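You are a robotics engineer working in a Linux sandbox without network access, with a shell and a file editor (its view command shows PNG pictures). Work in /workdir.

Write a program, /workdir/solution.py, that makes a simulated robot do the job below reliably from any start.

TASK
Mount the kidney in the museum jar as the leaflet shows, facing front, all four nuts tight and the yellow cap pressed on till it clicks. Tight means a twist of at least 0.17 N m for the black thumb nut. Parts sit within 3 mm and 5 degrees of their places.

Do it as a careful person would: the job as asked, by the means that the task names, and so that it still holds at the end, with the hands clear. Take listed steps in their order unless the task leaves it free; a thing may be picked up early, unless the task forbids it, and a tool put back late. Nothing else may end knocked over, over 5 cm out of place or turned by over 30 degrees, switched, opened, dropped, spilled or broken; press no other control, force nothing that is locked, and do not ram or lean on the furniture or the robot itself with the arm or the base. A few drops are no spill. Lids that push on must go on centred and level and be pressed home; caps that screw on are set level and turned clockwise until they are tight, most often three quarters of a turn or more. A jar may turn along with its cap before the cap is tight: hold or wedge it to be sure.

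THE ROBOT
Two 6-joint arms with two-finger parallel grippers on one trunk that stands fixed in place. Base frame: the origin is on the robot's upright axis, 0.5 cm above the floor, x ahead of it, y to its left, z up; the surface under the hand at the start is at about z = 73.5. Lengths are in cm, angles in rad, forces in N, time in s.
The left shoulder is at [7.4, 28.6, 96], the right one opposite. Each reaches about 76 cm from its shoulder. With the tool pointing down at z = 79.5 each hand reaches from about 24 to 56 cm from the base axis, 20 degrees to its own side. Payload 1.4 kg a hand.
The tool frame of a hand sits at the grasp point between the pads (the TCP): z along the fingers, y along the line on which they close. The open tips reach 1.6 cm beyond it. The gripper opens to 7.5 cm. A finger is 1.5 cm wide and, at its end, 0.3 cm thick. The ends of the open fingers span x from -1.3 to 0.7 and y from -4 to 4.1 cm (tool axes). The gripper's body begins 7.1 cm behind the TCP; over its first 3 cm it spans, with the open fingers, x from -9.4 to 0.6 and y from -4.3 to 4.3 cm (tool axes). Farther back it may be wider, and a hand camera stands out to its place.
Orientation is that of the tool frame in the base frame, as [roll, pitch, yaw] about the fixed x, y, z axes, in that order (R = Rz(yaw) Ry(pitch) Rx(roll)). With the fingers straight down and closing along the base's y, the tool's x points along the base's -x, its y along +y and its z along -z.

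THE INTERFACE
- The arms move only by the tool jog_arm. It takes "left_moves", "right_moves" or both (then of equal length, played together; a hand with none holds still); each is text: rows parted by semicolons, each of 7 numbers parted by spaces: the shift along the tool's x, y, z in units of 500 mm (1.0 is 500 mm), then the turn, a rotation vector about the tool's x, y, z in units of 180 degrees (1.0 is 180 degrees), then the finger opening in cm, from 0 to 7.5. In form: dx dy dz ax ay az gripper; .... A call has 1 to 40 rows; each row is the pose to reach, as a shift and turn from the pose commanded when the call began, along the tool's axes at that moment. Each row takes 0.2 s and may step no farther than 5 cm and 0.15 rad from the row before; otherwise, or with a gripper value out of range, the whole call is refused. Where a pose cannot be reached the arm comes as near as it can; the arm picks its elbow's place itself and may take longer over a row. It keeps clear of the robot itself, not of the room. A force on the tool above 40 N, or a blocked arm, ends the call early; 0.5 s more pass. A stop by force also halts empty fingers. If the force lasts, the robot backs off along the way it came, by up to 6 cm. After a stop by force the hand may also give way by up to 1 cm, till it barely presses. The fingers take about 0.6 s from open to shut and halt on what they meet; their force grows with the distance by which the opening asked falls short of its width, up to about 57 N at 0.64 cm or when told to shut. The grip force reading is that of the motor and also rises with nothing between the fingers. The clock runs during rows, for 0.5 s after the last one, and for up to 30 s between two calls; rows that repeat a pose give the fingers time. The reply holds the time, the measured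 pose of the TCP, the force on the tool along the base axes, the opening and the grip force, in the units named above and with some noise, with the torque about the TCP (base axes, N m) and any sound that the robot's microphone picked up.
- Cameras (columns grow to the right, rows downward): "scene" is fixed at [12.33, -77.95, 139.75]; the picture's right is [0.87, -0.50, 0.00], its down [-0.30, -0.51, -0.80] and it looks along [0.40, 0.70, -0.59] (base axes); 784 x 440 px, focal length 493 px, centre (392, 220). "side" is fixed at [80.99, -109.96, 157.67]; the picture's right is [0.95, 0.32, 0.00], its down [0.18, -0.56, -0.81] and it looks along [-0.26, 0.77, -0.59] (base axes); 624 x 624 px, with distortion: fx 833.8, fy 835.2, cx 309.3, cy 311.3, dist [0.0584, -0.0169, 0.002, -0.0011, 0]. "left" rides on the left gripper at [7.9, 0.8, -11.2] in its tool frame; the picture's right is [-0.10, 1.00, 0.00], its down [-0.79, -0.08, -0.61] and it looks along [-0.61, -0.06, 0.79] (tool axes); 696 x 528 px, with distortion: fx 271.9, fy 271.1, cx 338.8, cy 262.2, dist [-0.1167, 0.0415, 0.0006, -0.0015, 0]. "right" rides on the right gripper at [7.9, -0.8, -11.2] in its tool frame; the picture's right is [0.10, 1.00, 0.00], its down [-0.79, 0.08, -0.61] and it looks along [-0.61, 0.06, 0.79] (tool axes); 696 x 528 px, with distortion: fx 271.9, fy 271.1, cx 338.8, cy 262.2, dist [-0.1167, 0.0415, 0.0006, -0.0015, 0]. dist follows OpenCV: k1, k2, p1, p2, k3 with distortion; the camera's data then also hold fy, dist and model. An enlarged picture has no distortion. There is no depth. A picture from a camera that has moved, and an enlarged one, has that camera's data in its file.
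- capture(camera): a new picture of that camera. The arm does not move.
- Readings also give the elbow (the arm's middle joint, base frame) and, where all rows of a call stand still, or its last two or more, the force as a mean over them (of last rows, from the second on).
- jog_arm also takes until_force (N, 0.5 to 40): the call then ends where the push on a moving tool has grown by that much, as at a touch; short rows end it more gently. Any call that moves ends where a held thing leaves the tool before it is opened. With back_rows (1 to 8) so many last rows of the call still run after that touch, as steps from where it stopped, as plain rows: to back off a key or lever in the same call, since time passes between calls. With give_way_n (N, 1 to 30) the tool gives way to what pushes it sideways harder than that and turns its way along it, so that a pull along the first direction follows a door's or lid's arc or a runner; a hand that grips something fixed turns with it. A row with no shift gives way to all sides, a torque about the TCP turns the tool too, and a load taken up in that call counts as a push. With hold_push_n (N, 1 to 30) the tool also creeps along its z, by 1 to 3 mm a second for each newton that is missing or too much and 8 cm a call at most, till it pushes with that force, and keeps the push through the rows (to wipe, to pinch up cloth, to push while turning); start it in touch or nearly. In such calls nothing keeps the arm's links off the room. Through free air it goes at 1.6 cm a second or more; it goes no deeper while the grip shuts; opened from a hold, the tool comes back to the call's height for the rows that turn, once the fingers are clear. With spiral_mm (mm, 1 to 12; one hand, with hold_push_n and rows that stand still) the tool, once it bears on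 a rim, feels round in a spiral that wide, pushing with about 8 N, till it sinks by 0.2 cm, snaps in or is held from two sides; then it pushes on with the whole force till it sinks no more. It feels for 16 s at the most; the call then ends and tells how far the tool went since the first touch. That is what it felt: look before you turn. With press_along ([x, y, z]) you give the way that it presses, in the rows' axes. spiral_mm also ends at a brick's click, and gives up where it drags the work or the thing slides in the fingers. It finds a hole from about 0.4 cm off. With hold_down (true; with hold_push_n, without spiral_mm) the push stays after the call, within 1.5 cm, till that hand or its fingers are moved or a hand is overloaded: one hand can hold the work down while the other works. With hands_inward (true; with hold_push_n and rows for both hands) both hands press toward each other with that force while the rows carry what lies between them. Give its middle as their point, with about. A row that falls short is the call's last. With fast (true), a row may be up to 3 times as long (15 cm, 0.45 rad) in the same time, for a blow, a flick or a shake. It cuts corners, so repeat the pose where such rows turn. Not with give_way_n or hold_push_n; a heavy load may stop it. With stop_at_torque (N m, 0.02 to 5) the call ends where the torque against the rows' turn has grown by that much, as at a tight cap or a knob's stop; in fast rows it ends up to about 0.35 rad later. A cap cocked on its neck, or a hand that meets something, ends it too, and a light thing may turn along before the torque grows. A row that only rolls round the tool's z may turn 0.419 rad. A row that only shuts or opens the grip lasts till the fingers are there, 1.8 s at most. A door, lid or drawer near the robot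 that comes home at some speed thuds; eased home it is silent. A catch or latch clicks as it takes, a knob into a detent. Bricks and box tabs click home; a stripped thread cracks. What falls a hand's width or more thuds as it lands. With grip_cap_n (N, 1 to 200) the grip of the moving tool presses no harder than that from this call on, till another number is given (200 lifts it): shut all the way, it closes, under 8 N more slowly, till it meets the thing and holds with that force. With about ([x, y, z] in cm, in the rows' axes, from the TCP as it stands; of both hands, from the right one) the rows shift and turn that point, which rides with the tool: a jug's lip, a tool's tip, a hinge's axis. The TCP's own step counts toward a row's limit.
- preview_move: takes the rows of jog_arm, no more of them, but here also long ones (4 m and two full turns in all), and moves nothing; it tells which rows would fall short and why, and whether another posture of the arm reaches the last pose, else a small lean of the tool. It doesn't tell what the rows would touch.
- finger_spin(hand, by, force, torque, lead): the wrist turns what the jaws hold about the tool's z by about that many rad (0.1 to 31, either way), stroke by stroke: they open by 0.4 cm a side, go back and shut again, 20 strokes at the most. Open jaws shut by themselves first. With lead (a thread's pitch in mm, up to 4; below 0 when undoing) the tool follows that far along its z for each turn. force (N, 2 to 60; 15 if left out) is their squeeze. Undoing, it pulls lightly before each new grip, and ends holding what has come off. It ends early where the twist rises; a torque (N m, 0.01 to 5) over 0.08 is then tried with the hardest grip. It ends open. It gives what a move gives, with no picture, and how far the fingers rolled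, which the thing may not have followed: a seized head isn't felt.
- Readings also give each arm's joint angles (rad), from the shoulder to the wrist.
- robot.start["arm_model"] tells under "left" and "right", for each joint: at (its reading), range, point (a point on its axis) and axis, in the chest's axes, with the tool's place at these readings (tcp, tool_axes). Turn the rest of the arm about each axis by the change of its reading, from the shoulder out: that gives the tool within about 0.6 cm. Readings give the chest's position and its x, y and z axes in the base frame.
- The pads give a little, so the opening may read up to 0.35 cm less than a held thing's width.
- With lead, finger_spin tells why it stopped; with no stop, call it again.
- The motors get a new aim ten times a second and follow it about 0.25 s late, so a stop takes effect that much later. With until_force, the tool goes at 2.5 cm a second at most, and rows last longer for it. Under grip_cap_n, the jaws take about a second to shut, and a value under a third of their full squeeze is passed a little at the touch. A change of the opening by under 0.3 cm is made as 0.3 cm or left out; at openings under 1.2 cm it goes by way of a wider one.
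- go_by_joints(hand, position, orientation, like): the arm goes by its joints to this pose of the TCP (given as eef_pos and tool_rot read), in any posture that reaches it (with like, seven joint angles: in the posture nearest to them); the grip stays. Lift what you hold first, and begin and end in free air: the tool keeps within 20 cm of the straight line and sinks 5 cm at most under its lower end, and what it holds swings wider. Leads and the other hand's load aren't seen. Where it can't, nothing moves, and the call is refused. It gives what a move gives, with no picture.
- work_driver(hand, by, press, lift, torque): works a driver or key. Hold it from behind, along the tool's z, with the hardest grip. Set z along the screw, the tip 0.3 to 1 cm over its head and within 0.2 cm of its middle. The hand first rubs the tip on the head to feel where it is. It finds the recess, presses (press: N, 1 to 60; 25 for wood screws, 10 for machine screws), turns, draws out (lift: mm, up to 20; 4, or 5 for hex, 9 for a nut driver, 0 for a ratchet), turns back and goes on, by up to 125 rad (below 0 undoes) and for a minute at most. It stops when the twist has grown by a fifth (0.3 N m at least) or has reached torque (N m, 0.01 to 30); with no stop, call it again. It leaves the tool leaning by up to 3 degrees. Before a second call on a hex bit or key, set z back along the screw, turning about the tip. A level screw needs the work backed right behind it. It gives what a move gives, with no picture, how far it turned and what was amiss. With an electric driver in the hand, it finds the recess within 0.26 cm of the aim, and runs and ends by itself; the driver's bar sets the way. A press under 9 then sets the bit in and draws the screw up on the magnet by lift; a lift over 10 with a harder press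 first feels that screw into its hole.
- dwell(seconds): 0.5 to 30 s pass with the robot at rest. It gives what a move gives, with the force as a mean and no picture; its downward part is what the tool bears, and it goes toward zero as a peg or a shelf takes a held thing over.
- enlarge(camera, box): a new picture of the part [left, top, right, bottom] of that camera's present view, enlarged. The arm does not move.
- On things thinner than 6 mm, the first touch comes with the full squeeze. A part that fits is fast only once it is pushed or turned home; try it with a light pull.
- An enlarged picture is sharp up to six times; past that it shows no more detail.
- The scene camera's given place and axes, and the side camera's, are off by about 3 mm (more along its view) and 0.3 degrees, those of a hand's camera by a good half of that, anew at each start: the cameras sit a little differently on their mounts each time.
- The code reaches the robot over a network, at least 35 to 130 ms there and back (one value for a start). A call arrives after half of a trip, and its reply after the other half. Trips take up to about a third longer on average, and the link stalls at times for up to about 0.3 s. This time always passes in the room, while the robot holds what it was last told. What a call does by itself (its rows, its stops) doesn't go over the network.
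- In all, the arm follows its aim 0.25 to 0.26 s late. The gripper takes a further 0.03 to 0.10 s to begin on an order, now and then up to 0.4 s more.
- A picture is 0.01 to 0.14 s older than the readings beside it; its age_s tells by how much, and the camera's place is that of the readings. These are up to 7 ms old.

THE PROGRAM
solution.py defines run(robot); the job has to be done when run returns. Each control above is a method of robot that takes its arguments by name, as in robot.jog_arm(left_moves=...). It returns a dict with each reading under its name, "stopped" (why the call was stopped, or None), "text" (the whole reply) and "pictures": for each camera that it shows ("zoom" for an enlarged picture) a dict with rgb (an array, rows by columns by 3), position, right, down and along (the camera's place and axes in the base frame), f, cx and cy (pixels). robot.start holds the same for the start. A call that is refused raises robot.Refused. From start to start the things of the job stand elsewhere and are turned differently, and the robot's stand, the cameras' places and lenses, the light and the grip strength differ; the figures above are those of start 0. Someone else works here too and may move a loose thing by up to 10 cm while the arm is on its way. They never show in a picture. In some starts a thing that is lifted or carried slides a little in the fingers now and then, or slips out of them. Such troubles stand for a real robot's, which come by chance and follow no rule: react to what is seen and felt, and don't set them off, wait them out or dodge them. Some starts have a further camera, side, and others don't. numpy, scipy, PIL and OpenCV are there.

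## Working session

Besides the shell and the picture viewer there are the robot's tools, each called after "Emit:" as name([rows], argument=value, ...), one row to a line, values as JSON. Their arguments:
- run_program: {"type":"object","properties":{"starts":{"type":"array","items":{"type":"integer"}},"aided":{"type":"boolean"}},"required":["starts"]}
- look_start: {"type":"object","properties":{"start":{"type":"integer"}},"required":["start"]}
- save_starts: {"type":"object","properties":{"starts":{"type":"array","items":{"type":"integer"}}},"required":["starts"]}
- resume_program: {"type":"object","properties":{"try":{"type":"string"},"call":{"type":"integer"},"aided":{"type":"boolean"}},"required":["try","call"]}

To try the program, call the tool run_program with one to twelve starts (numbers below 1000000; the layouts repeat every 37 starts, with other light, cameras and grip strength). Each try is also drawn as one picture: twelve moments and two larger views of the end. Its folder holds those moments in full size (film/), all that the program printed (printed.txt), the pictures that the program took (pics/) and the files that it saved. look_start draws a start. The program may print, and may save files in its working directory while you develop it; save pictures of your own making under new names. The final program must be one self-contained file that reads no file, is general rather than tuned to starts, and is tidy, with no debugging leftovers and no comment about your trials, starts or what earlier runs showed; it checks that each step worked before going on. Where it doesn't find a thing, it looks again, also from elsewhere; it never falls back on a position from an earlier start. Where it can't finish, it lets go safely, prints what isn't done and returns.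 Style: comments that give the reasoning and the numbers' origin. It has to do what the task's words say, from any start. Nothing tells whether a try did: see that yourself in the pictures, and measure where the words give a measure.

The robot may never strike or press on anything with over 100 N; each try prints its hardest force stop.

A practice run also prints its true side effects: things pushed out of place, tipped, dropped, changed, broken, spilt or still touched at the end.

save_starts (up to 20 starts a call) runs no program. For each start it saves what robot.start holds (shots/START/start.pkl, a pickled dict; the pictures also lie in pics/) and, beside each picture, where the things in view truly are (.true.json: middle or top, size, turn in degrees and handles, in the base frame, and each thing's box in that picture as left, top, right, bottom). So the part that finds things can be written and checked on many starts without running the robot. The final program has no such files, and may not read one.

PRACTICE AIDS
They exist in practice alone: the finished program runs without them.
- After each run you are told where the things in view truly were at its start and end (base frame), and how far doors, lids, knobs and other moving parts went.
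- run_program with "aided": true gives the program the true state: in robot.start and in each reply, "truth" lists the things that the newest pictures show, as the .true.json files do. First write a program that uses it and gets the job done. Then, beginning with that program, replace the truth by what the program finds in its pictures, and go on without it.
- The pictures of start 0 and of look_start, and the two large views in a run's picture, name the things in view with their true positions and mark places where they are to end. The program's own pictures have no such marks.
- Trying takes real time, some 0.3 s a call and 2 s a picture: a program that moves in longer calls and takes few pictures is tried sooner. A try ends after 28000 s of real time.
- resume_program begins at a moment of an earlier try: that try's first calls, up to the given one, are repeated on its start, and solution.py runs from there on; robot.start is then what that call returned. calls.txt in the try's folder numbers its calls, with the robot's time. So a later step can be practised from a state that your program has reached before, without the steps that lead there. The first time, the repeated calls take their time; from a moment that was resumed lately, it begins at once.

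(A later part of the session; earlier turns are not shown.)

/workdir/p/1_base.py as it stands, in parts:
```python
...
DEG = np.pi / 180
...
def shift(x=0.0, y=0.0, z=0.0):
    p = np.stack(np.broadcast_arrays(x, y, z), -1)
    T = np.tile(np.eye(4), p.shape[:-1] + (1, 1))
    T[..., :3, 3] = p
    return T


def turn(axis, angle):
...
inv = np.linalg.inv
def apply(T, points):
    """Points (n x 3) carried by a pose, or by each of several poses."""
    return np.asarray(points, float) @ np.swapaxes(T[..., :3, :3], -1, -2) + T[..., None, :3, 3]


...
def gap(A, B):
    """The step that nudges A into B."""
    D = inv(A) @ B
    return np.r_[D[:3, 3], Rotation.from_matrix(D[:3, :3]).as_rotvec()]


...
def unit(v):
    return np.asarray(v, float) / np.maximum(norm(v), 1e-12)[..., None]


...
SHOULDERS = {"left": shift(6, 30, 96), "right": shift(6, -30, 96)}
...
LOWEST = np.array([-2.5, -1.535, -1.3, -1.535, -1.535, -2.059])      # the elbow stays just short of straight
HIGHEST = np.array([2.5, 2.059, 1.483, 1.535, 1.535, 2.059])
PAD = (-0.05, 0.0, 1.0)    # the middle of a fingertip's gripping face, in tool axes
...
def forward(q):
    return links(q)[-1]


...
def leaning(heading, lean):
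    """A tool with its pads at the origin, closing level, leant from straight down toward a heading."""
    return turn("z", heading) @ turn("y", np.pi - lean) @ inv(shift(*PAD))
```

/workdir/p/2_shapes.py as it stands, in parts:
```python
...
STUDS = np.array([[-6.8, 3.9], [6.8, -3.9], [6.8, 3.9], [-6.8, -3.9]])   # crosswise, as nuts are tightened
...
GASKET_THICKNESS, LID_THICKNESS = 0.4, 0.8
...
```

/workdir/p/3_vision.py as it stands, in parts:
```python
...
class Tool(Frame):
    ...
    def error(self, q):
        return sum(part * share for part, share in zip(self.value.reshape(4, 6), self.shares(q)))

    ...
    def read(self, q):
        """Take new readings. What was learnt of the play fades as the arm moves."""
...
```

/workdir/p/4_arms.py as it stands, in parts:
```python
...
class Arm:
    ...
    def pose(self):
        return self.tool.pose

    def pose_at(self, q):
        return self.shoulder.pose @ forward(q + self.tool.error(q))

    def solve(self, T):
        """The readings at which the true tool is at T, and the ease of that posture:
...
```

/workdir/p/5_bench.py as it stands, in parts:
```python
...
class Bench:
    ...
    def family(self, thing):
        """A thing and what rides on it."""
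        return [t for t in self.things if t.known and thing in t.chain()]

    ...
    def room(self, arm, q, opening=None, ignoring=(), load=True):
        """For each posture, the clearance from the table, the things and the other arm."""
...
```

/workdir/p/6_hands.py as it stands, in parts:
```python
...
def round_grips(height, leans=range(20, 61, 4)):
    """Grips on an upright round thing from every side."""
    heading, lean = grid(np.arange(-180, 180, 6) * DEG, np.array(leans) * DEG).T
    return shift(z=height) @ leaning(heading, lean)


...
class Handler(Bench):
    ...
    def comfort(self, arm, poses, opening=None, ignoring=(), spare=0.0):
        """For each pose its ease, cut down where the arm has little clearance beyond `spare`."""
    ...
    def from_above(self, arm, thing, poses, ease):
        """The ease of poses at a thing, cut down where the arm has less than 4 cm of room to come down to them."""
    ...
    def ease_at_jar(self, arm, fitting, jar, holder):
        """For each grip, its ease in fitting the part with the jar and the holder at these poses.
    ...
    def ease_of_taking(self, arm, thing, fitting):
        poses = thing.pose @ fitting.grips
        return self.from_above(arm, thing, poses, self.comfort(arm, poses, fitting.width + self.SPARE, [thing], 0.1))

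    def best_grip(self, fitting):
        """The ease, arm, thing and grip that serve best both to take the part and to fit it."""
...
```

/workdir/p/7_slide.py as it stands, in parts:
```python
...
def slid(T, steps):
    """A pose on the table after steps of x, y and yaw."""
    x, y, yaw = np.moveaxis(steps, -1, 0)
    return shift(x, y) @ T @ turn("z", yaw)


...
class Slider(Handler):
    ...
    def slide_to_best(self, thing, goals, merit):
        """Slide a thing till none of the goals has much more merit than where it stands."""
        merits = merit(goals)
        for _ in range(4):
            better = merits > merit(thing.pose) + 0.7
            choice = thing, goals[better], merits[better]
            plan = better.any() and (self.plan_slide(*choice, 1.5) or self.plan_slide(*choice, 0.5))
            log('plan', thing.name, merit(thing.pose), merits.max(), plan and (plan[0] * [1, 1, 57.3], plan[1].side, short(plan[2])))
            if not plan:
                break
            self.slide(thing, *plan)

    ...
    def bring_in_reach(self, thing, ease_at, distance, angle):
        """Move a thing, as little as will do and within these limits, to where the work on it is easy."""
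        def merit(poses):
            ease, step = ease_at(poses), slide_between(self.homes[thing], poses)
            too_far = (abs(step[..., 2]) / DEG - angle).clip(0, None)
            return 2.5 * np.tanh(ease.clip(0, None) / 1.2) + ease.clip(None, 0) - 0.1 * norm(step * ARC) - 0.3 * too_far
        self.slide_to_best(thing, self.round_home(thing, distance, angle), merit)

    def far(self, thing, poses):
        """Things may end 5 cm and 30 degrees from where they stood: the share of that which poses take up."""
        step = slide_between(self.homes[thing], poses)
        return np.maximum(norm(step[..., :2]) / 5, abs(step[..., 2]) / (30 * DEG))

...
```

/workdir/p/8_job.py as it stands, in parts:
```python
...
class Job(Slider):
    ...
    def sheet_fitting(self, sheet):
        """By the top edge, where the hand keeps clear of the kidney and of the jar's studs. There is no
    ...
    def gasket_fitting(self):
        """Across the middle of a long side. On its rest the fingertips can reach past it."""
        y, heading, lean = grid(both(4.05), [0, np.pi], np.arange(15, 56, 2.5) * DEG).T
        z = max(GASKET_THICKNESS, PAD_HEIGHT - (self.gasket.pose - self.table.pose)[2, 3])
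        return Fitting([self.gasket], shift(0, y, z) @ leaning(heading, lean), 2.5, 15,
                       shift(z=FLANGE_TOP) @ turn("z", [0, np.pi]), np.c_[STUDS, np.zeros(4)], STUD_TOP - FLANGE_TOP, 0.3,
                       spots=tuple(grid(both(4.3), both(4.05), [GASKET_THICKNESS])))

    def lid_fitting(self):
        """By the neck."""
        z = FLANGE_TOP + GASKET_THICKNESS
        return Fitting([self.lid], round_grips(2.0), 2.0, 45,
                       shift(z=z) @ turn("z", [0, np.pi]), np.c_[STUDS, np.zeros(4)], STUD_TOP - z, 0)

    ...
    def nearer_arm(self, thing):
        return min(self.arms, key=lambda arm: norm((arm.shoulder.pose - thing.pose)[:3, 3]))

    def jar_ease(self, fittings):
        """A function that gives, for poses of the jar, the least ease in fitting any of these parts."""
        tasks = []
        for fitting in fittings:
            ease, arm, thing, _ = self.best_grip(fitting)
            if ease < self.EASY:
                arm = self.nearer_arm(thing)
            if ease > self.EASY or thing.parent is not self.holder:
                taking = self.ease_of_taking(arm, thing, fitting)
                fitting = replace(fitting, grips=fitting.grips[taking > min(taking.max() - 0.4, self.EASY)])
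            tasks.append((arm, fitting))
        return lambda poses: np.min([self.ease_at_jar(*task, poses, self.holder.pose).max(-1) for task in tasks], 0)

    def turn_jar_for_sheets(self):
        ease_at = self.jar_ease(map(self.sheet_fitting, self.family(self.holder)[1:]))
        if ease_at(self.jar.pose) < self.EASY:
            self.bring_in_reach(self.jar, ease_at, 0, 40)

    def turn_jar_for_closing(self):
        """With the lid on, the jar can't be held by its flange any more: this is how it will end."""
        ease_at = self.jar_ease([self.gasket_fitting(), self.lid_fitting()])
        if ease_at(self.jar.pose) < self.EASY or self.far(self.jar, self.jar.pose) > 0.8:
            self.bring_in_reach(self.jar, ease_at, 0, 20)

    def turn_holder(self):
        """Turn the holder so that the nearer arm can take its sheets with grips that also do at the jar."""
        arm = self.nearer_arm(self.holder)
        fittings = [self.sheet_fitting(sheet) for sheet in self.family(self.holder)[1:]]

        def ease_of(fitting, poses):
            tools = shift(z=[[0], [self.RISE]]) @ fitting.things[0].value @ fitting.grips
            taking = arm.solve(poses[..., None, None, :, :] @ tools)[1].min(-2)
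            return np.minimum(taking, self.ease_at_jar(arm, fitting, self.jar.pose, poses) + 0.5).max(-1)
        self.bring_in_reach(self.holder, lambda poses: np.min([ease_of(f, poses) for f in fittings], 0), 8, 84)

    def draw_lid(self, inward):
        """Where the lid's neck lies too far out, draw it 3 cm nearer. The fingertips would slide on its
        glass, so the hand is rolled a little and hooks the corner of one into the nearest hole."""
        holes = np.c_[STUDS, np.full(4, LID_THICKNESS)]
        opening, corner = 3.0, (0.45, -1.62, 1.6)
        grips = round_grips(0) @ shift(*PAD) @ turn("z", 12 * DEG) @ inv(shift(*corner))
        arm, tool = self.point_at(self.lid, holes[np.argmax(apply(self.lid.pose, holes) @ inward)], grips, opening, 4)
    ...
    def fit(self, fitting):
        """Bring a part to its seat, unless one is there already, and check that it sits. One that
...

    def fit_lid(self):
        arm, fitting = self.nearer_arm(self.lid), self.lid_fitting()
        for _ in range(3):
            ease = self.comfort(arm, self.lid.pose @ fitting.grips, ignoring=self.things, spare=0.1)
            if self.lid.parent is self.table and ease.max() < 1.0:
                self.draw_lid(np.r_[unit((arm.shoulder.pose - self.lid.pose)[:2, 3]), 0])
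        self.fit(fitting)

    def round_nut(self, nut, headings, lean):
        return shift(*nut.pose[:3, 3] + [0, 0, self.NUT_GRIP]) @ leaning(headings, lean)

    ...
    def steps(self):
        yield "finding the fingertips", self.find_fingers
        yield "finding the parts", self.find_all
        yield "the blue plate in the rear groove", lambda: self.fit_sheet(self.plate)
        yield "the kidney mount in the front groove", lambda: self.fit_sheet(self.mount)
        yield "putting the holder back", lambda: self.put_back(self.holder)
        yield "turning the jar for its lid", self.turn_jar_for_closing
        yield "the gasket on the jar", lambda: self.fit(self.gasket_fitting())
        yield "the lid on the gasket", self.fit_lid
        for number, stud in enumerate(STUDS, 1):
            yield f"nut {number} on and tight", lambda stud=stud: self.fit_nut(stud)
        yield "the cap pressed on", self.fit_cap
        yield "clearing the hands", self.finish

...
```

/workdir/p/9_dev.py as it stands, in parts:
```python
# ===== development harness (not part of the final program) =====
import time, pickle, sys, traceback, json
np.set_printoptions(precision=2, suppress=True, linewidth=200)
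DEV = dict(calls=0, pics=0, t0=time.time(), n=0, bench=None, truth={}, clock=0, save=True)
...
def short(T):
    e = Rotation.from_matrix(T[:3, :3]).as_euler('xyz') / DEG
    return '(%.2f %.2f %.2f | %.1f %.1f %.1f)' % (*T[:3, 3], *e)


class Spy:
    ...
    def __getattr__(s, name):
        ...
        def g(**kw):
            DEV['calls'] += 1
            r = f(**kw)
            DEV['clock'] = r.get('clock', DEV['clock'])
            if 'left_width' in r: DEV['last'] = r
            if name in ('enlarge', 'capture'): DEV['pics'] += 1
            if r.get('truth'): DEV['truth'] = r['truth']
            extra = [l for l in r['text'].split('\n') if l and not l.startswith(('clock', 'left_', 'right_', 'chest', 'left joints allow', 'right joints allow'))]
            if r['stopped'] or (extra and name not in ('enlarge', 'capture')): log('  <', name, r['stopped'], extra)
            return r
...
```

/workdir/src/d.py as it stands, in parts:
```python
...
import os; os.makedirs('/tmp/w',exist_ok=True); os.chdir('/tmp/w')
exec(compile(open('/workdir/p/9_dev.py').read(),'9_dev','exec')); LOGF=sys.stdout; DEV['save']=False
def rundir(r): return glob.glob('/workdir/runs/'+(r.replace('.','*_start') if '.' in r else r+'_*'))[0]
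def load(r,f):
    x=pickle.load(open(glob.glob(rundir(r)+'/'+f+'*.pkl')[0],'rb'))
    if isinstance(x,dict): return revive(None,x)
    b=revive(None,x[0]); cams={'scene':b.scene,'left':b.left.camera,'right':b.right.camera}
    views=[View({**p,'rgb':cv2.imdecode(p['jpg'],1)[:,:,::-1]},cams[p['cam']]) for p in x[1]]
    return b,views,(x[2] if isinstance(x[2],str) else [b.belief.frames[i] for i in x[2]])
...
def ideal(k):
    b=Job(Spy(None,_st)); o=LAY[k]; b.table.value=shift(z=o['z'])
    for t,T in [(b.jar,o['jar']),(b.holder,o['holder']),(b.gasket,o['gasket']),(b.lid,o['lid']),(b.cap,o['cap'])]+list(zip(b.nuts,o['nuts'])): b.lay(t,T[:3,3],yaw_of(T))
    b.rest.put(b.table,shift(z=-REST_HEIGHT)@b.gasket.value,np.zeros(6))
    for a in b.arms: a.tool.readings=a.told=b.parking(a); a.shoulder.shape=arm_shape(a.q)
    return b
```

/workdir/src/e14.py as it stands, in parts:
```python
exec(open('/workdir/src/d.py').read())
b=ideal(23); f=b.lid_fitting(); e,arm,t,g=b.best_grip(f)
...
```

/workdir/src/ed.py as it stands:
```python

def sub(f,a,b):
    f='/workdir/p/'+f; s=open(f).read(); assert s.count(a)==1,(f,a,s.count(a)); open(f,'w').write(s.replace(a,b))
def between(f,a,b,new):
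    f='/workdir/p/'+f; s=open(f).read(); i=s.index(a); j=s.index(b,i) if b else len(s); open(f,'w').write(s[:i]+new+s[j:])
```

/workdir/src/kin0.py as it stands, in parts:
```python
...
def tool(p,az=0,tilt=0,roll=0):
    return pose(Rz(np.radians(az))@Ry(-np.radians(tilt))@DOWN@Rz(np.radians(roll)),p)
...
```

```bash
cd /workdir && python3 - <<'E'
import sys; sys.path.insert(0,'/workdir/src')
from ed import *
sub('7_slide.py','''        merits = merit(goals)
''','''        merits = np.concatenate([merit(goals[i:i + 60]) for i in range(0, len(goals), 60)])      # in lots, to spare memory
''')
between('8_job.py','    def jar_ease(self, fittings):','    def turn_holder(self):','''    def turn_jar_for_sheets(self):
        """Turn the jar so that the sheets go in with ease. Those out of reach yet can be had in any grip, by turning the holder."""
        tasks = []
        for sheet in self.family(self.holder)[1:]:
            fitting = self.sheet_fitting(sheet)
            ease, arm, _, _ = self.best_grip(fitting)
            if ease > self.EASY:
                tasks.append((arm, replace(fitting, grips=fitting.grips[self.ease_of_taking(arm, sheet, fitting) > self.EASY])))
            else:
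                tasks.append((self.nearer_arm(sheet), fitting))

        def ease_at(poses):
            return np.min([self.ease_at_jar(*task, poses, self.holder.pose).max(-1) for task in tasks], 0)
        if ease_at(self.jar.pose) < self.EASY:
            self.bring_in_reach(self.jar, ease_at, 0, 40)

    def turn_jar_for_closing(self):
        """Turn the jar so that gasket and lid go on with ease, and so that it isn't in the way of the hand
        that takes them. After that it can't be held by its flange any more: this is how it will end."""
        def ease_with(pose):
            now, self.jar.value = self.jar.value, inv(self.table.pose) @ pose
            ease = min(self.best_grip(fitting)[0] for fitting in (self.gasket_fitting(), self.lid_fitting()))
            self.jar.value = now
            return max(ease, 0.0)
        if ease_with(self.jar.pose) < self.EASY or self.far(self.jar, self.jar.pose) > 0.8:
            self.bring_in_reach(self.jar, np.vectorize(ease_with, signature="(4,4)->()"), 0, 20)

''')
between('8_job.py','    def fit_lid(self):','    def round_nut(','''    def prepare_closing(self):
        arm, grips = self.nearer_arm(self.lid), self.lid_fitting().grips
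        for _ in range(3):
            if self.comfort(arm, self.lid.pose @ grips, ignoring=self.things, spare=0.1).max() < 1.0:
                self.draw_lid(np.r_[unit((arm.shoulder.pose - self.lid.pose)[:2, 3]), 0])
        if self.gasket.parent is not self.jar:
            self.turn_jar_for_closing()

    def fit_lid(self):
        if self.lid.parent is self.table:
            self.prepare_closing()      # someone may have moved it since
        self.fit(self.lid_fitting())

''')
sub('8_job.py','''        yield "turning the jar for its lid", self.turn_jar_for_closing
''','''        yield "bringing gasket and lid within reach", self.prepare_closing
''')
sub('9_dev.py',"'clock', DEV['clock'])\n    if DEV['step']","'clock', DEV['clock'], 'MB', resource.getrusage(resource.RUSAGE_SELF).ru_maxrss // 1024)\n    if DEV['step']")
sub('9_dev.py',"import time, pickle,","import resource, time, pickle,")
E
cat > /tmp/a.py <<'E'
exec(open('/workdir/src/d.py').read())
import resource,tracemalloc
def rss(): return resource.getrusage(resource.RUSAGE_SELF).ru_maxrss/1024
def fake(self,thing,step,arm,grip,w,ap):
    thing.value=slid(thing.value,step)
Slider.slide=fake
b=load('041.22','cp_02'); t=time.time()
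b.turn_holder(); print(rss(), time.time()-t)
b=load('041.23','cp_05'); t=time.time()
for a in range(-28,29,7):
    v=b.jar.value; b.jar.value=v@turn('z',a*DEG); print(a,b.best_grip(b.lid_fitting())[0],b.best_grip(b.gasket_fitting())[0]); b.jar.value=v
b.prepare_closing(); print(rss(), time.time()-t, b.best_grip(b.lid_fitting())[0])
E
python3 /tmp/a.py
```

```text
[44 6s] plan holder -1.0285374148611837 2.184099375786938 (array([ 2.,  0., 12.]), 'left', '(-5.64 -2.97 3.13 | -180.0 55.0 -139.0)')
[44 6s] plan holder 2.1840993757881635 2.184099375786938 False
131.79296875 5.823606729507446
-28 -25.58730565328888 2.9353428488618114
-21 -25.58730565328888 2.9353428488618114
-14 -25.58730565328888 2.9353428488618114
-7 -25.58730565328888 2.9353428488618114
0 -25.58730565328888 2.9353428488618114
7 -25.58730565328888 2.933205037506042
14 -25.58730565328888 2.933460135946844
21 -25.58730565328888 2.931843443969193
28 -25.58730565328888 2.931843443969193
[219 8s] plan jar -0.019353850786336 -0.019351684232974797 False
131.79296875 2.3625173568725586 -25.58730565328888
```

```bash
cd /workdir && cat > /tmp/a.py <<'E'
exec(open('/workdir/src/d.py').read())
b=load('041.23','cp_05'); arm=b.right
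f=b.lid_fitting(); print(short(b.lid.pose), short(arm.shoulder.pose))
poses=b.lid.pose@f.grips
q,kin=arm.solve(poses)
head=np.degrees(np.arctan2(poses[:,1,2],poses[:,0,2])); lean=np.degrees(np.arccos(-poses[:,2,2]))
v=b.jar.value
rows=[]
for a in (-20,0,20):
    b.jar.value=v@turn('z',a*DEG)
    rows.append(b.room(arm,q,3.8,[u for u in (*b.things,b.table,b.left) if u is not b.jar],load=False))
    rows.append(b.ease_at_jar(arm,f,b.jar.pose,b.holder.pose))
tab=b.room(arm,q,3.8,[u for u in (*b.things,b.table,b.left)],load=False)
for i in np.flatnonzero((kin>-1.5)&(head>5)):
    print(round(head[i]),round(lean[i]),round(kin[i],1),'tab',round(tab[i],1),np.array([r[i] for r in rows]),q[i])
print(LOWEST,HIGHEST)
E
python3 /tmp/a.py; sed -n 90,159p p/1_base.py
```

```text
(70.44 -9.56 73.15 | 0.0 -0.0 -5.0) (4.82 -30.23 95.79 | 0.1 -1.1 0.4)
7 44 -1.2 tab 3.5 [-3.96  4.85 -4.1  -1.46 -4.4  -3.38] [ 0.33  1.56 -1.32  0.62 -0.14  0.13]
7 48 0.3 tab 2.5 [-3.33  5.85 -3.26 -0.75 -3.46 -3.49] [ 0.33  1.49 -1.13  0.43 -0.15  0.12]
7 52 1.6 tab 1.4 [-3.44  6.86 -3.4  -0.15 -3.59 -3.77] [ 0.34  1.37 -0.83  0.18 -0.16  0.11]
7 56 2.8 tab 0.3 [-2.83  6.65 -2.83  0.19 -2.83 -4.11] [ 0.34  1.31 -0.67  0.   -0.18  0.1 ]
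7 60 3.8 tab -0.7 [-3.63  6.02 -3.1   0.4  -3.21 -4.54] [ 0.34  1.29 -0.55 -0.16 -0.19  0.09]
13 44 -1.0 tab 3.5 [-2.9   3.42 -3.48 -2.36 -4.3  -2.39] [ 0.31  1.57 -1.32  0.61 -0.06  0.04]
13 48 0.5 tab 2.5 [-2.38  4.23 -2.81 -2.47 -3.55 -2.49] [ 0.31  1.45 -1.06  0.38 -0.06  0.04]
13 52 1.8 tab 1.4 [-2.48  5.04 -2.94 -2.61 -3.69 -2.64] [ 0.32  1.35 -0.8   0.15 -0.07  0.03]
13 56 3.0 tab 0.3 [-2.53  5.86 -2.83 -2.8  -2.83 -2.83] [ 0.32  1.3  -0.64 -0.02 -0.07  0.03]
13 60 4.1 tab -0.7 [-2.93  5.44 -2.92 -3.06 -3.29 -3.09] [ 0.32  1.28 -0.53 -0.18 -0.08  0.02]
19 44 -0.9 tab 3.5 [-1.82  1.9  -2.85 -3.33 -3.66 -1.49] [ 0.3   1.57 -1.32  0.61  0.03 -0.05]
19 48 0.5 tab 2.5 [-1.3   2.5  -2.2  -3.47 -3.48 -1.12] [ 0.3   1.45 -1.04  0.37  0.03 -0.05]
19 52 1.8 tab 1.4 [-1.4   3.09 -2.32 -3.76 -3.62 -0.36] [ 0.3   1.35 -0.79  0.15  0.03 -0.04]
19 56 3.0 tab 0.3 [-1.76  3.68 -2.38 -4.1  -2.83  0.  ] [ 0.3   1.3  -0.63 -0.03  0.03 -0.04]
19 60 4.1 tab -0.7 [-2.84  4.26 -2.92 -4.54 -3.23  0.21] [ 0.29  1.27 -0.52 -0.19  0.03 -0.04]
25 44 -1.0 tab 3.5 [-0.73  0.01 -2.21 -3.89 -2.12  1.31] [ 0.28  1.57 -1.32  0.61  0.11 -0.14]
25 48 0.4 tab 2.5 [-0.1   0.63 -1.44 -4.05 -2.13  1.82] [ 0.28  1.47 -1.08  0.4   0.12 -0.13]
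25 52 1.7 tab 1.4 [-0.19  1.07 -1.55 -4.26 -2.1   2.32] [ 0.28  1.36 -0.81  0.16  0.13 -0.12]
25 56 2.9 tab 0.3 [-1.17  1.39 -1.61 -4.51 -2.1   2.8 ] [ 0.27  1.31 -0.65 -0.01  0.14 -0.12]
25 60 4.0 tab -0.7 [-2.25  1.69 -2.73 -4.99 -3.05  3.28] [ 0.27  1.28 -0.54 -0.17  0.15 -0.11]
31 44 -1.3 tab 3.5 [ 0.34 -2.06 -1.37 -2.68 -0.6   2.84] [ 0.27  1.56 -1.32  0.63  0.2  -0.22]
31 48 0.1 tab 2.5 [ 0.98 -2.12 -0.53 -2.83 -0.58  3.57] [ 0.26  1.53 -1.21  0.48  0.21 -0.21]
31 52 1.4 tab 1.4 [-0.1  -2.21 -0.63 -3.02 -1.19  4.29] [ 0.26  1.38 -0.86  0.21  0.23 -0.2 ]
31 56 2.6 tab 0.3 [-1.17 -2.34 -1.17 -3.27 -2.15  5.02] [ 0.25  1.32 -0.69  0.02  0.24 -0.19]
31 60 3.6 tab -0.7 [-2.36 -2.53 -2.47 -3.6  -3.04  5.44] [ 0.25  1.29 -0.57 -0.14  0.26 -0.17]
37 48 -0.4 tab 2.5 [ 1.21 -3.15  0.6  -1.81 -0.26  5.23] [ 0.24  1.58 -1.32  0.56  0.3  -0.3 ]
37 52 0.9 tab 1.4 [ 0.38 -3.38 -0.1  -1.85 -0.84  6.16] [ 0.24  1.42 -0.95  0.28  0.32 -0.28]
37 56 2.0 tab 0.3 [-0.92 -3.68 -1.17 -1.92 -1.91  6.61] [ 0.23  1.35 -0.76  0.08  0.35 -0.27]
37 60 3.1 tab -0.7 [-2.4  -4.07 -2.43 -2.04 -2.92  5.95] [ 0.22  1.32 -0.63 -0.08  0.37 -0.24]
43 48 -1.0 tab 2.5 [ 1.69 -4.54  0.98  1.23 -0.36  6.76] [ 0.23  1.58 -1.32  0.59  0.39 -0.39]
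43 52 0.2 tab 1.4 [ 1.16 -4.8  -0.04  1.65 -0.44  7.82] [ 0.22  1.51 -1.14  0.41  0.42 -0.37]
43 56 1.3 tab 0.3 [-0.4  -5.11 -1.07  2.05 -1.56  7.21] [ 0.21  1.4  -0.87  0.17  0.44 -0.35]
43 60 2.3 tab -0.7 [-1.86 -5.46 -1.56  2.42 -2.37  6.6 ] [ 0.2   1.36 -0.72 -0.    0.47 -0.32]
49 52 -0.6 tab 1.4 [ 1.44 -3.4   0.29  3.65 -0.3   8.49] [ 0.2   1.6  -1.32  0.55  0.5  -0.46]
49 56 0.4 tab 0.3 [ 0.35 -3.7  -0.38  4.3  -0.68  7.93] [ 0.19  1.49 -1.06  0.32  0.54 -0.44]
49 60 1.4 tab -0.7 [-0.76 -4.08 -1.12  4.95 -1.1   7.39] [ 0.18  1.42 -0.86  0.12  0.57 -0.4 ]
55 56 -0.7 tab 0.4 [ 0.37 -2.38  0.32  6.43  0.02  8.76] [ 0.18  1.61 -1.32  0.51  0.63 -0.53]
55 60 0.3 tab -0.7 [-0.73 -2.57 -0.73  5.76 -0.73  8.28] [ 0.16  1.54 -1.12  0.31  0.67 -0.5 ]
61 60 -1.1 tab -0.7 [-0.67  1.57 -0.67  6.37 -0.67  9.26] [ 0.15  1.63 -1.32  0.49  0.76 -0.6 ]
[-2.5  -1.53 -1.3  -1.53 -1.53 -2.06] [2.5  2.06 1.48 1.53 1.53 2.06]
# ---------------------------------------------------------------------------
# Kinematics. Lengths and limits are those of robot.start["arm_model"], with
# each joint counted from the posture in which the upper arm stands upright and
# the forearm and the hand point straight ahead.
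# ---------------------------------------------------------------------------

SHOULDERS = {"left": shift(6, 30, 96), "right": shift(6, -30, 96)}
JOINTS = [("z", (0, 0, 0)), ("y", (2, 0, 0)), ("y", (0, 0, 26.4)),
          ("y", (24.5, 0, 6)), ("z", (7.4, 0, 0)), ("x", (0, 0, 0))]
WRIST_TO_TOOL = shift(16.63, 0, -4.4) @ turn("y", np.pi / 2)
LOWEST = np.array([-2.5, -1.535, -1.3, -1.535, -1.535, -2.059])      # the elbow stays just short of straight
HIGHEST = np.array([2.5, 2.059, 1.483, 1.535, 1.535, 2.059])
PAD = (-0.05, 0.0, 1.0)    # the middle of a fingertip's gripping face, in tool axes
PAD_HEIGHT = 0.78          # how far the tip's lowest corner lies under it, at 25 to 55 degrees of lean


def links(q):
    """The frames of the six joints and of the tool, seen from the shoulder."""
    T, frames = np.eye(4), []
    for i, (axis, offset) in enumerate(JOINTS):
        T = T @ shift(*offset) @ turn(axis, q[..., i])
        frames.append(T)
    return frames + [T @ WRIST_TO_TOOL]


def forward(q):
    return links(q)[-1]


def inverse(T):
    """Joint angles (elbow up) for tool poses seen from the shoulder, and the reach left over."""
    W = T @ inv(WRIST_TO_TOOL)
    swing = np.arctan2(W[..., 1, 3], W[..., 0, 3])
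    W = turn("z", -swing) @ W
    pitch = np.arctan2(-W[..., 2, 0], W[..., 0, 0])
    out = W[..., 0, 3] - 2 - 7.4 * np.cos(pitch)
    up = W[..., 2, 3] + 7.4 * np.sin(pitch)
    upper, fore, span = 26.4, np.hypot(24.5, 6), np.hypot(out, up)
    bend = np.arccos(np.clip((span ** 2 - upper ** 2 - fore ** 2) / (2 * upper * fore), -1, 1))
    shoulder = np.arctan2(out, up) - np.arctan2(fore * np.sin(bend), upper + fore * np.cos(bend))
    elbow = bend - np.arctan2(24.5, 6)
    q = np.stack([swing, shoulder, elbow, pitch - shoulder - elbow,
                  np.arcsin(np.clip(W[..., 1, 0], -1, 1)), np.arctan2(-W[..., 1, 2], W[..., 1, 1])], -1)
    return q, upper + fore - span


def jacobian(q, point=(0, 0, 0)):
    """How a point of the tool shifts and turns (shoulder axes) with each joint."""
    *frames, tool = links(q)
    axes = np.array([F[:3, "xyz".index(axis)] for F, (axis, _) in zip(frames, JOINTS)])
    levers = apply(tool, [point]) - [F[:3, 3] for F in frames]
    return np.vstack([np.cross(axes, levers).T, axes.T])


def weight_torques(q):
    """What the arm's own weight puts on each joint (N m), from rough masses of its links."""
    frames = links(q)
    p = [F[..., :3, 3] / 100 for F in frames]
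    masses = [(1, 1.2, (p[1] + p[2]) / 2), (2, 0.9, (p[2] + p[3]) / 2),
              (3, 0.8, 0.3 * p[3] + 0.7 * p[4]), (5, 0.8, p[5] + 0.08 * frames[5][..., :3, 0])]
    return np.stack([sum((np.cross(at - p[j], [0, 0, -9.8 * kg]) * frames[j][..., :3, "xyz".index(axis)]).sum(-1)
                         for link, kg, at in masses if link >= j)
                     for j, (axis, _) in enumerate(JOINTS)], -1)


def leaning(heading, lean):
    """A tool with its pads at the origin, closing level, leant from straight down toward a heading."""
    return turn("z", heading) @ turn("y", np.pi - lean) @ inv(shift(*PAD))
```

```bash
cd /workdir; cat > /tmp/a.py <<'E'
exec(open('/workdir/src/d.py').read())
b=load('041.23','cp_05')
holes = np.c_[STUDS, np.full(4, LID_THICKNESS)]
opening, corner = 3.0, (0.45, -1.62, 1.6)
for sgn in 1,-1:
  grips = round_grips(0) @ shift(*PAD) @ turn("z", sgn*12 * DEG) @ inv(shift(0.45,-1.62*sgn,1.6))
  for h in apply(b.lid.pose,holes):
    for arm in b.arms:
        poses=shift(*h)@grips
        ease = np.min([b.comfort(arm, shift(z=1.5) @ poses, opening, spare=0.5), b.comfort(arm, poses, opening, [b.lid])], 0)
        e2=b.from_above(arm,b.lid,poses,ease.copy()); i=e2.argmax()
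        print(sgn,h,arm.side,round(ease.max(),2),round(e2.max(),2), round(np.degrees(np.arctan2(poses[i,1,2],poses[i,0,2]))), round(np.degrees(np.arccos(-poses[i,2,2]))))
f=b.lid_fitting(); v=b.lid.value
for dx in (-6,-3,0):
    r=[]
    for dy in (-9,-6,-3,-1.5,0,3,6,9):
        b.lid.value=shift(dx,dy)@v
        r.append('%5.1f/%5.1f'%(max(b.ease_of_taking(a,b.lid,f).max() for a in b.arms), b.best_grip(f)[0]))
    print(dx,*r)
E
python3 /tmp/a.py; sed -n 1,60p p/2_shapes.py
```

```text
1 [64.   -5.09 73.95] left -0.36 -0.36 18 60
1 [64.   -5.09 73.95] right -0.31 -0.31 -6 40
1 [ 76.88 -14.04  73.95] left -9.45 -9.45 -30 60
1 [ 76.88 -14.04  73.95] right -0.8 -0.8 12 60
1 [77.55 -6.26 73.95] left -6.19 -6.19 -24 60
1 [77.55 -6.26 73.95] right -3.5 -3.5 18 60
1 [ 63.33 -12.86  73.95] left -0.36 -0.36 -12 56
1 [ 63.33 -12.86  73.95] right -0.31 -0.32 78 48
-1 [64.   -5.09 73.95] left -0.36 -0.36 -78 56
-1 [64.   -5.09 73.95] right -0.31 -0.31 -12 40
-1 [ 76.88 -14.04  73.95] left -9.45 -9.45 -36 60
-1 [ 76.88 -14.04  73.95] right -0.78 -0.78 12 60
-1 [77.55 -6.26 73.95] left -6.18 -6.18 -30 60
-1 [77.55 -6.26 73.95] right -3.5 -3.5 18 60
-1 [ 63.33 -12.86  73.95] left -0.36 -0.36 -48 52
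-1 [ 63.33 -12.86  73.95] right -0.31 -0.31 -48 56
-6   1.7/  1.7   0.7/  0.7   0.0/-22.2   0.0/-21.3   0.0/-20.5  -0.3/-18.9   0.0/-17.4   2.0/-16.1
-3   2.1/  2.1   1.6/  1.6   1.3/  1.3   1.1/  1.1   1.0/  1.0   0.0/-21.5   1.0/-20.1   2.4/-18.7
0   2.7/  1.2   2.0/  1.0   1.0/  1.0   0.7/  0.7  -0.3/-25.6  -0.3/-24.1   0.1/-22.7   1.0/-21.4
# ---------------------------------------------------------------------------
# Shapes. Sizes in cm, measured on close-up pictures from several sides. Each
# thing has its origin under its middle, x along its long side and z up; the
# jar's label and the kidney face -y.
# ---------------------------------------------------------------------------

# How an outline shows: the change of colour from outside to inside (zeros: any
# change), and the grey levels a pixel at which it counts as clear.
LOOKS = {"dark": ([-1 / 3] * 3, 3.0), "bright": ([1 / 3] * 3, 3.0), "red": ([1, -0.5, -0.5], 5.0),
         "blue": ([-0.8, -0.2, 1], 3.0), "yellow": ([0.5, 0.5, -1], 5.0), "wood": ([1, 0, -0.7], 3.0),
         "plain": ([0, 0, 0], 2.5), "steel": ([0, 0, 0], 5.0), "glass": ([0, 0, 0], 1.3)}

STUDS = np.array([[-6.8, 3.9], [6.8, -3.9], [6.8, 3.9], [-6.8, -3.9]])   # crosswise, as nuts are tightened
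STUD_TOP = 16.73
JAR_FLOOR = 2.2
FLANGE_TOP = 14.0
FRONT_GROOVE, REAR_GROOVE = 0.355, 1.955      # y of their middles; they are 0.62 wide
SHEET_HEIGHT = 11.2
GASKET_THICKNESS, LID_THICKNESS = 0.4, 0.8
LID_TOP = FLANGE_TOP + GASKET_THICKNESS + LID_THICKNESS
NECK_TOP = 2.8
REST_HEIGHT = 1.4
NUT_HEIGHT, NUT_WIDTH = 1.4, 2.5
THREAD_START, PITCH = 0.48, 0.08              # a nut slides down its stud to this height over the lid; M5
CAP_HEIGHT = 1.6
CAP_DEPTH, CAP_SNAP = 1.28, 0.12              # how far the cap goes over the neck, and the last of that under force


def both(half):
    return -half, half


def lathe(profile, x=0.0, y=0.0, n=32):
    """Points on upright circles, given as (radius, z)."""
    a = np.arange(n) * 2 * np.pi / n
    return np.vstack([np.c_[x + r * np.cos(a), y + r * np.sin(a), np.full(n, z)] for r, z in profile])


def rectangle(half_x, half_y, z):
    return grid(both(half_x), both(half_y), [z])[[0, 1, 3, 2]]


class Shape:
    """Edges to look for, solids that hide what lies behind them, and boxes to keep clear of."""

    def __init__(self):
        self.edges = np.zeros((0, 18))
        self.solids = []
        self.boxes = np.zeros((0, 3, 2))
        self.points = np.zeros((0, 3))

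    def add(self, edges, look, weight, crease):
        """Edges are (end, end, normal, normal). Facets of a round side make no crease."""
        tint, level = LOOKS[look]
        rows = [np.r_[a, b, m, n, tint, level, weight, crease * (np.dot(m, n) < 0.6)] for a, b, m, n in edges]
        self.edges = np.vstack([self.edges, rows])

    def convex(self, points, look=None, weight=1.0, crease=0.0, solid=True, above=-np.inf):
        """A convex part. Edges no higher than `above` are left out: shadows blur them."""
        hull = ConvexHull(points)
```

```bash
cd /workdir && cat > /tmp/a.py <<'E'
exec(open('/workdir/src/d.py').read())
T=shift(70.5,-9.5,75.1)@leaning(43*DEG,52*DEG)
for d in sorted(glob.glob('/workdir/runs/04[01]_*')):
    r=d.split('/')[-1].replace('_start','.')
    o=[]
    for c in '05','08':
        if not os.path.exists(d+'/cp_%s.pkl'%c): continue
        b=load(r,'cp_'+c); o.append('%s %s %5.2f'%(b.right.shoulder.pose[:3,3],b.left.shoulder.pose[:3,3],b.right.solve(T)[1]))
    print(r,*o)
print(ideal(23).right.solve(T)[1])
E
python3 /tmp/a.py; grep -n "class Tool" -A48 p/3_vision.py; grep -n "def hand_shape" -B8 -A50 p/2_shapes.py
```

```text
040.1 [  7.   -29.54  94.99] [ 5.7  29.82 95.71]  2.44
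040.11 [  5.56 -30.08  96.07] [ 5.61 30.11 96.05]  0.88 [  5.48 -30.18  96.04] [ 5.57 30.2  95.98]  0.79
040.2 [  5.65 -29.96  96.07] [ 6.81 29.83 95.72]  0.94 [  5.73 -29.98  95.99] [ 6.88 29.91 95.68]  1.02
040.28 [  6.33 -29.45  95.49] [ 4.88 30.42 95.86]  1.73 [  6.28 -29.44  95.51] [ 4.83 30.43 95.83]  1.67
040.3 [  5.87 -29.92  95.61] [ 5.69 29.63 95.97]  1.24 [  5.82 -29.95  95.54] [ 5.68 29.68 95.98]  1.19
040.4 [  5.03 -29.83  95.29] [ 8.69 29.91 94.66]  0.54 [  5.75 -29.94  94.63] [ 8.84 29.83 94.24]  1.17
040.6 [  5.15 -29.92  95.92] [ 6.98 29.92 95.61]  0.52 [  5.14 -29.94  95.77] [ 6.93 29.99 95.56]  0.52
040.7 [  6.22 -29.64  95.91] [ 5.71 30.18 96.08]  1.63 [  6.1  -29.74  95.87] [ 5.56 30.22 96.03]  1.49
041.12 [  7.37 -29.65  95.75] [ 4.21 29.64 96.8 ]  2.74 [  7.41 -30.11  95.79] [ 4.19 29.5  96.88]  2.72
041.16 [  5.89 -29.94  96.01] [ 6.14 29.93 96.13]  1.22 [  5.84 -29.97  96.05] [ 6.09 29.98 96.05]  1.15
041.17 [  5.22 -30.01  95.94] [ 6.18 29.81 95.78]  0.57 [  5.15 -30.07  95.88] [ 6.23 29.87 95.77]  0.50
041.18 [  6.41 -29.62  95.86] [ 6.54 30.39 96.04]  1.76 [  6.49 -29.75  95.8 ] [ 6.57 30.4  96.01]  1.82
041.21 [  5.67 -30.28  95.64] [ 7.1  29.67 95.43]  0.95 [  5.77 -30.28  95.46] [ 7.13 29.77 95.37]  1.08
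041.22
041.23 [  4.82 -30.23  95.79] [ 7.06 30.07 95.58]  0.15
041.25 [  6.65 -30.34  95.83] [ 6.31 29.85 95.77]  1.86 [  6.7  -30.48  95.76] [ 6.38 29.79 95.81]  1.90
1.312830195911502
69:class Tool(Frame):
70-    """The true tool, given the joint readings. Each joint has an offset and some play, and gives under the
71-    arm's weight; the first one bears no weight, and trails its motor by the backlash of its gears instead.
72-    Over the last centimetre of the reach the readings run off further, by a centimetre or so."""
73-
74-    # Sizes, from fits of the hand cameras' true poses to their readings (rad; rad; rad, then rad per N m; rad).
75-    OFFSET = np.array([0.005, 0.015, 0.015, 0.04, 0.03, 0.06])
76-    PLAY = np.array([0.8, 0.8, 0.8, 1.5, 2.0, 2.5]) * 1e-3
77-    GIVE = np.array([2, 0.8, 0.8, 7, 7, 0]) * 1e-3
78-    STRETCH = np.array([0.025, 0.025, 0.025, 0.01, 0.005, 0.005])
79-
80-    def __init__(self, belief, shoulder):
81-        super().__init__(belief, np.r_[np.zeros(12), self.GIVE, np.zeros(6)], shoulder,
82-                         np.r_[self.OFFSET, self.PLAY, 0.6 * self.GIVE, self.STRETCH])
83-        self.readings = np.zeros(6)
84-        self.slack = 0.0          # where the first joint lies in its backlash, from -1 to 1
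85-
86-    def shares(self, q):
87-        """How much offset, play, give and stretch count at a posture."""
88-        bend = q[..., 2:3] + np.arctan2(24.5, 6)
89-        return 1, 1, weight_torques(q) + [self.slack, 0, 0, 0, 0, 0], np.clip(1 - bend / 0.4, 0, 1)
90-
91-    def error(self, q):
92-        return sum(part * share for part, share in zip(self.value.reshape(4, 6), self.shares(q)))
93-
94-    def local(self):
95-        return forward(self.readings + self.error(self.readings))
96-
97-    def move(self, step):
98-        self.value = self.value + step
99-
100-    def twists(self):
101-        R = self.local()[:3, :3].T
102-        J = block_diag(R, R) @ jacobian(self.readings + self.error(self.readings))
103-        return np.hstack([J * share for share in self.shares(self.readings)])
104-
105-    def read(self, q):
106-        """Take new readings. What was learnt of the play fades as the arm moves."""
107-        kept = np.exp(-np.abs(q - self.readings).max() / 0.1)
108-        self.slack = np.clip(self.slack - (q - self.readings)[0] / self.GIVE[0], -1, 1)
109-        self.readings = q
110-        self.value = self.value * np.repeat([1, kept, 1, 1], 6)
111-        self.belief.covariance[self.slots[6:12]] *= kept
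112-        self.belief.covariance[:, self.slots[6:12]] *= kept
113-        self.loosen(np.r_[np.zeros(6), self.PLAY * np.sqrt(1 - kept ** 2), np.zeros(12)])
114-
115-
116-class View:
117-    """An enlarged (hence undistorted) picture. It holds good until its camera moves."""
198-        for a, b in zip(path * [1, side, 1], path[1:] * [1, side, 1]):
199-            to_eye = unit([7.9, 0, -11.2] - a)
200-            out = 0.1 * side * unit(np.cross(to_eye, b - a))
201-            s.add([(a, b, out + to_eye, out - to_eye)], "dark", 1, 0)
202-    return s
203-
204-
205-@lru_cache
206:def hand_shape(opening):
207-    """What of a hand hides things, with 1 mm to spare."""
208-    s = Shape()
209-    for side in -1, 1:
210-        for part in FINGER[:3], FINGER[2:5], FINGER[4:]:
211-            s.convex(np.vstack([grid((a - 0.1, b + 0.1), side * (opening / 2 + np.array([-0.1, t + 0.1])), [z + 0.1])
212-                                for z, a, b, t in part]))
213-    s.convex(grid((-9.4, 0.8), both(4.6), (-6.3, -10.1)))
214-    s.convex(grid((-8, -1.2), both(3.3), (-10, -24)))
215-    s.convex(grid((-1.2, 7), both(1.2), (-11.8, -13)))
216-    s.convex(grid((6.9, 10.1), both(2), (-10.7, -13.9)))
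217-    return s
218-
219-
220-@lru_cache
221-def hand_balls(opening):
222-    """A hand as balls (x, y, z, radius): points on the fingers, then body, motor and camera."""
223-    balls = []
224-    for z in 1.6, 1.0, 0.4, -0.3, -1, -1.8, -2.6, -3.5, -4.4, -5.1, -5.7, -7.3, -9:
225-        a, b, thickness = (np.interp(-z, -FINGER[:, 0], FINGER[:, i]) for i in (1, 2, 3))
226-        y = opening / 2 + np.array([0, thickness])
227-        balls.append(grid(np.linspace(a, b, min(int(b - a) + 2, 6)), np.r_[y, -y], [z], [0]))
228-    return np.vstack(balls + [grid((-7.8, -4.4, -1), (-2.7, 0, 2.7), [-8.6], [1.8]),
229-                              grid((-8.8, -6, -2.8, 0), both(3.7), [-7.7], [0.8]),
230-                              grid([-4.4], [0], (-11.5, -15), [3.4]), CAMERA_BALLS])
231-
232-
233-# The camera and its bracket on the tool, the wrist on the fourth joint and the forearm on the third, as balls.
234-CAMERA_BALLS = np.array([(1.5, 0, -12, 1), (3, 0, -12, 1), (5, 0, -12, 1), (8.3, 0, -12, 2)])
235-WRIST_BALLS = np.array([(0, 0, 0, 4.2), (3.7, 0, 1.5, 4), (7.4, 0, 0, 3.5), (7.4, 0, 3, 4), (7.4, 0, 6.5, 4)])
236-FOREARM_BALLS = np.array([(0, 0, 0, 5.5)] + [(x, 0, 6, 4) for x in (4, 8, 12, 16, 20)])
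237-
238-
239-def arm_shape(q):
240-    """What of an arm hides things, seen from its shoulder: upper arm, forearm and wrist."""
241-    s, frames = Shape(), links(q)
242-    s.convex(apply(frames[1], grid(both(4.5), both(4.5), (-4, 31))))
243-    s.convex(apply(frames[2], grid((-2, 27), both(4), (0, 10))))
244-    s.convex(apply(frames[3], grid((-3.5, 11), both(4), (-3.5, 10))))
245-    return s
246-
247-
```

```bash
cd /workdir && cat > /tmp/a.py <<'E'
exec(open('/workdir/src/d.py').read())
R=[]
for d in sorted(glob.glob('/workdir/runs/04[01]_*')+glob.glob('/workdir/runs/03[89]_*')):
    r=d.split('/')[-1].replace('_start','.')
    if not os.path.exists(d+'/cp_08.pkl'): continue
    b=load(r,'cp_08')
    for a in b.arms:
        g=gap(SHOULDERS[a.side],a.shoulder.pose); q=a.solve(shift(52,0,88)@leaning(-.5*a.outward,.6))[0]
        R.append(np.r_[g[:3],g[3:]*57.3,a.tool.error(q)*57.3,(a.pose_at(q)-SHOULDERS[a.side]@forward(q))[:3,3]])
R=np.array(R); print(R[np.argsort(R[:,0])][::2]); print(R.mean(0)); print(R.std(0)); print(np.corrcoef(R.T)[:6])
E
python3 /tmp/a.py
```

```text
[[-1.81 -0.5   0.88 -0.24 -1.27  0.46  0.42  0.91  2.77 -8.15 -0.45 -0.99  0.25 -0.98  0.8 ]
 [-1.17  0.43 -0.17 -0.03 -0.99  0.42 -0.03  0.59  0.78 -3.8  -1.43 -0.05 -0.17 -0.21  0.22]
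 [-0.85 -0.07 -0.12  0.01 -0.95 -0.14 -0.01  0.9  -0.35 -1.06  1.02  0.   -0.43  0.31  0.2 ]
 [-0.44  0.22  0.03  0.12 -0.75 -0.26  0.11  0.4   0.14 -2.01  0.69 -1.75  0.18 -0.21  0.46]
 [-0.32 -0.32 -0.02  0.06 -0.42 -0.26  0.11  0.31  0.25 -1.57  0.39  3.29  0.22 -0.36  0.1 ]
 [-0.25  0.06 -1.37 -0.74 -1.33 -0.59 -0.14  1.07 -1.45  0.58  0.02  1.74  0.47 -0.31 -0.9 ]
 [-0.18  0.05 -0.46  0.09 -0.92 -0.09 -0.08  1.   -0.72  0.04 -0.24 -1.28  0.27 -0.11 -0.16]
 [-0.07  0.14 -0.03  0.02 -1.52  0.53  0.07  1.14  0.78 -1.1  -1.48 -2.07  0.06  0.07 -0.14]
 [ 0.09 -0.02  0.05  0.11 -1.   -0.73  0.06  0.5   0.98 -0.84  2.75 -0.12  0.14  0.24 -0.11]
 [ 0.23 -0.13 -0.23  0.13 -1.08  0.34  0.18  0.42  0.62  1.27 -1.3   4.8  -0.1   0.78 -0.45]
 [ 0.38 -0.21 -0.19  0.07 -0.76 -0.06  0.08  0.29  0.39  1.17  0.94  1.71  0.13  0.54 -0.33]
 [ 0.57  0.4   0.01  0.06 -0.85  0.63  0.17  0.91  0.41  1.26 -3.49  0.84 -0.07  0.7  -0.7 ]
 [ 0.88 -0.09 -0.32  0.35 -0.69  0.13  0.14  0.07  0.57  2.74 -0.37  2.35  0.03  0.98 -0.88]
 [ 1.13 -0.23 -0.63  0.05 -0.6   0.11  0.14  0.14  0.68  3.81  0.5  -2.64 -0.18  0.93 -1.44]
 [ 1.41 -0.11 -0.21 -0.23 -1.02 -0.7  -0.12  0.89 -0.02  3.87  1.72  1.99  0.32 -1.14 -1.07]]
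[ 0.08  0.02 -0.23  0.04 -0.94  0.01  0.05  0.65  0.33  0.08 -0.12  0.22  0.01  0.08 -0.33]
[0.9  0.26 0.45 0.21 0.29 0.46 0.11 0.29 0.68 2.63 1.47 1.92 0.3  0.55 0.71]
[[ 1.   -0.01 -0.63  0.34  0.14 -0.39 -0.3  -0.14 -0.25  0.93  0.2   0.2   0.48  0.31 -0.92]
 [-0.01  1.   -0.02  0.24 -0.05  0.16 -0.34  0.03 -0.15  0.01 -0.43 -0.4   0.01  0.09  0.09]
 [-0.63 -0.02  1.    0.04 -0.1   0.37  0.52  0.    0.65 -0.69 -0.09 -0.26 -0.43 -0.32  0.81]
 [ 0.34  0.24  0.04  1.    0.39  0.24  0.13 -0.49  0.15  0.29 -0.24 -0.03 -0.14  0.49 -0.14]
 [ 0.14 -0.05 -0.1   0.39  1.   -0.18 -0.02 -0.75 -0.24  0.2   0.16  0.18  0.03  0.32 -0.08]
 [-0.39  0.16  0.37  0.24 -0.18  1.    0.52 -0.02  0.37 -0.34 -0.85 -0.06 -0.64  0.18  0.38]]
```

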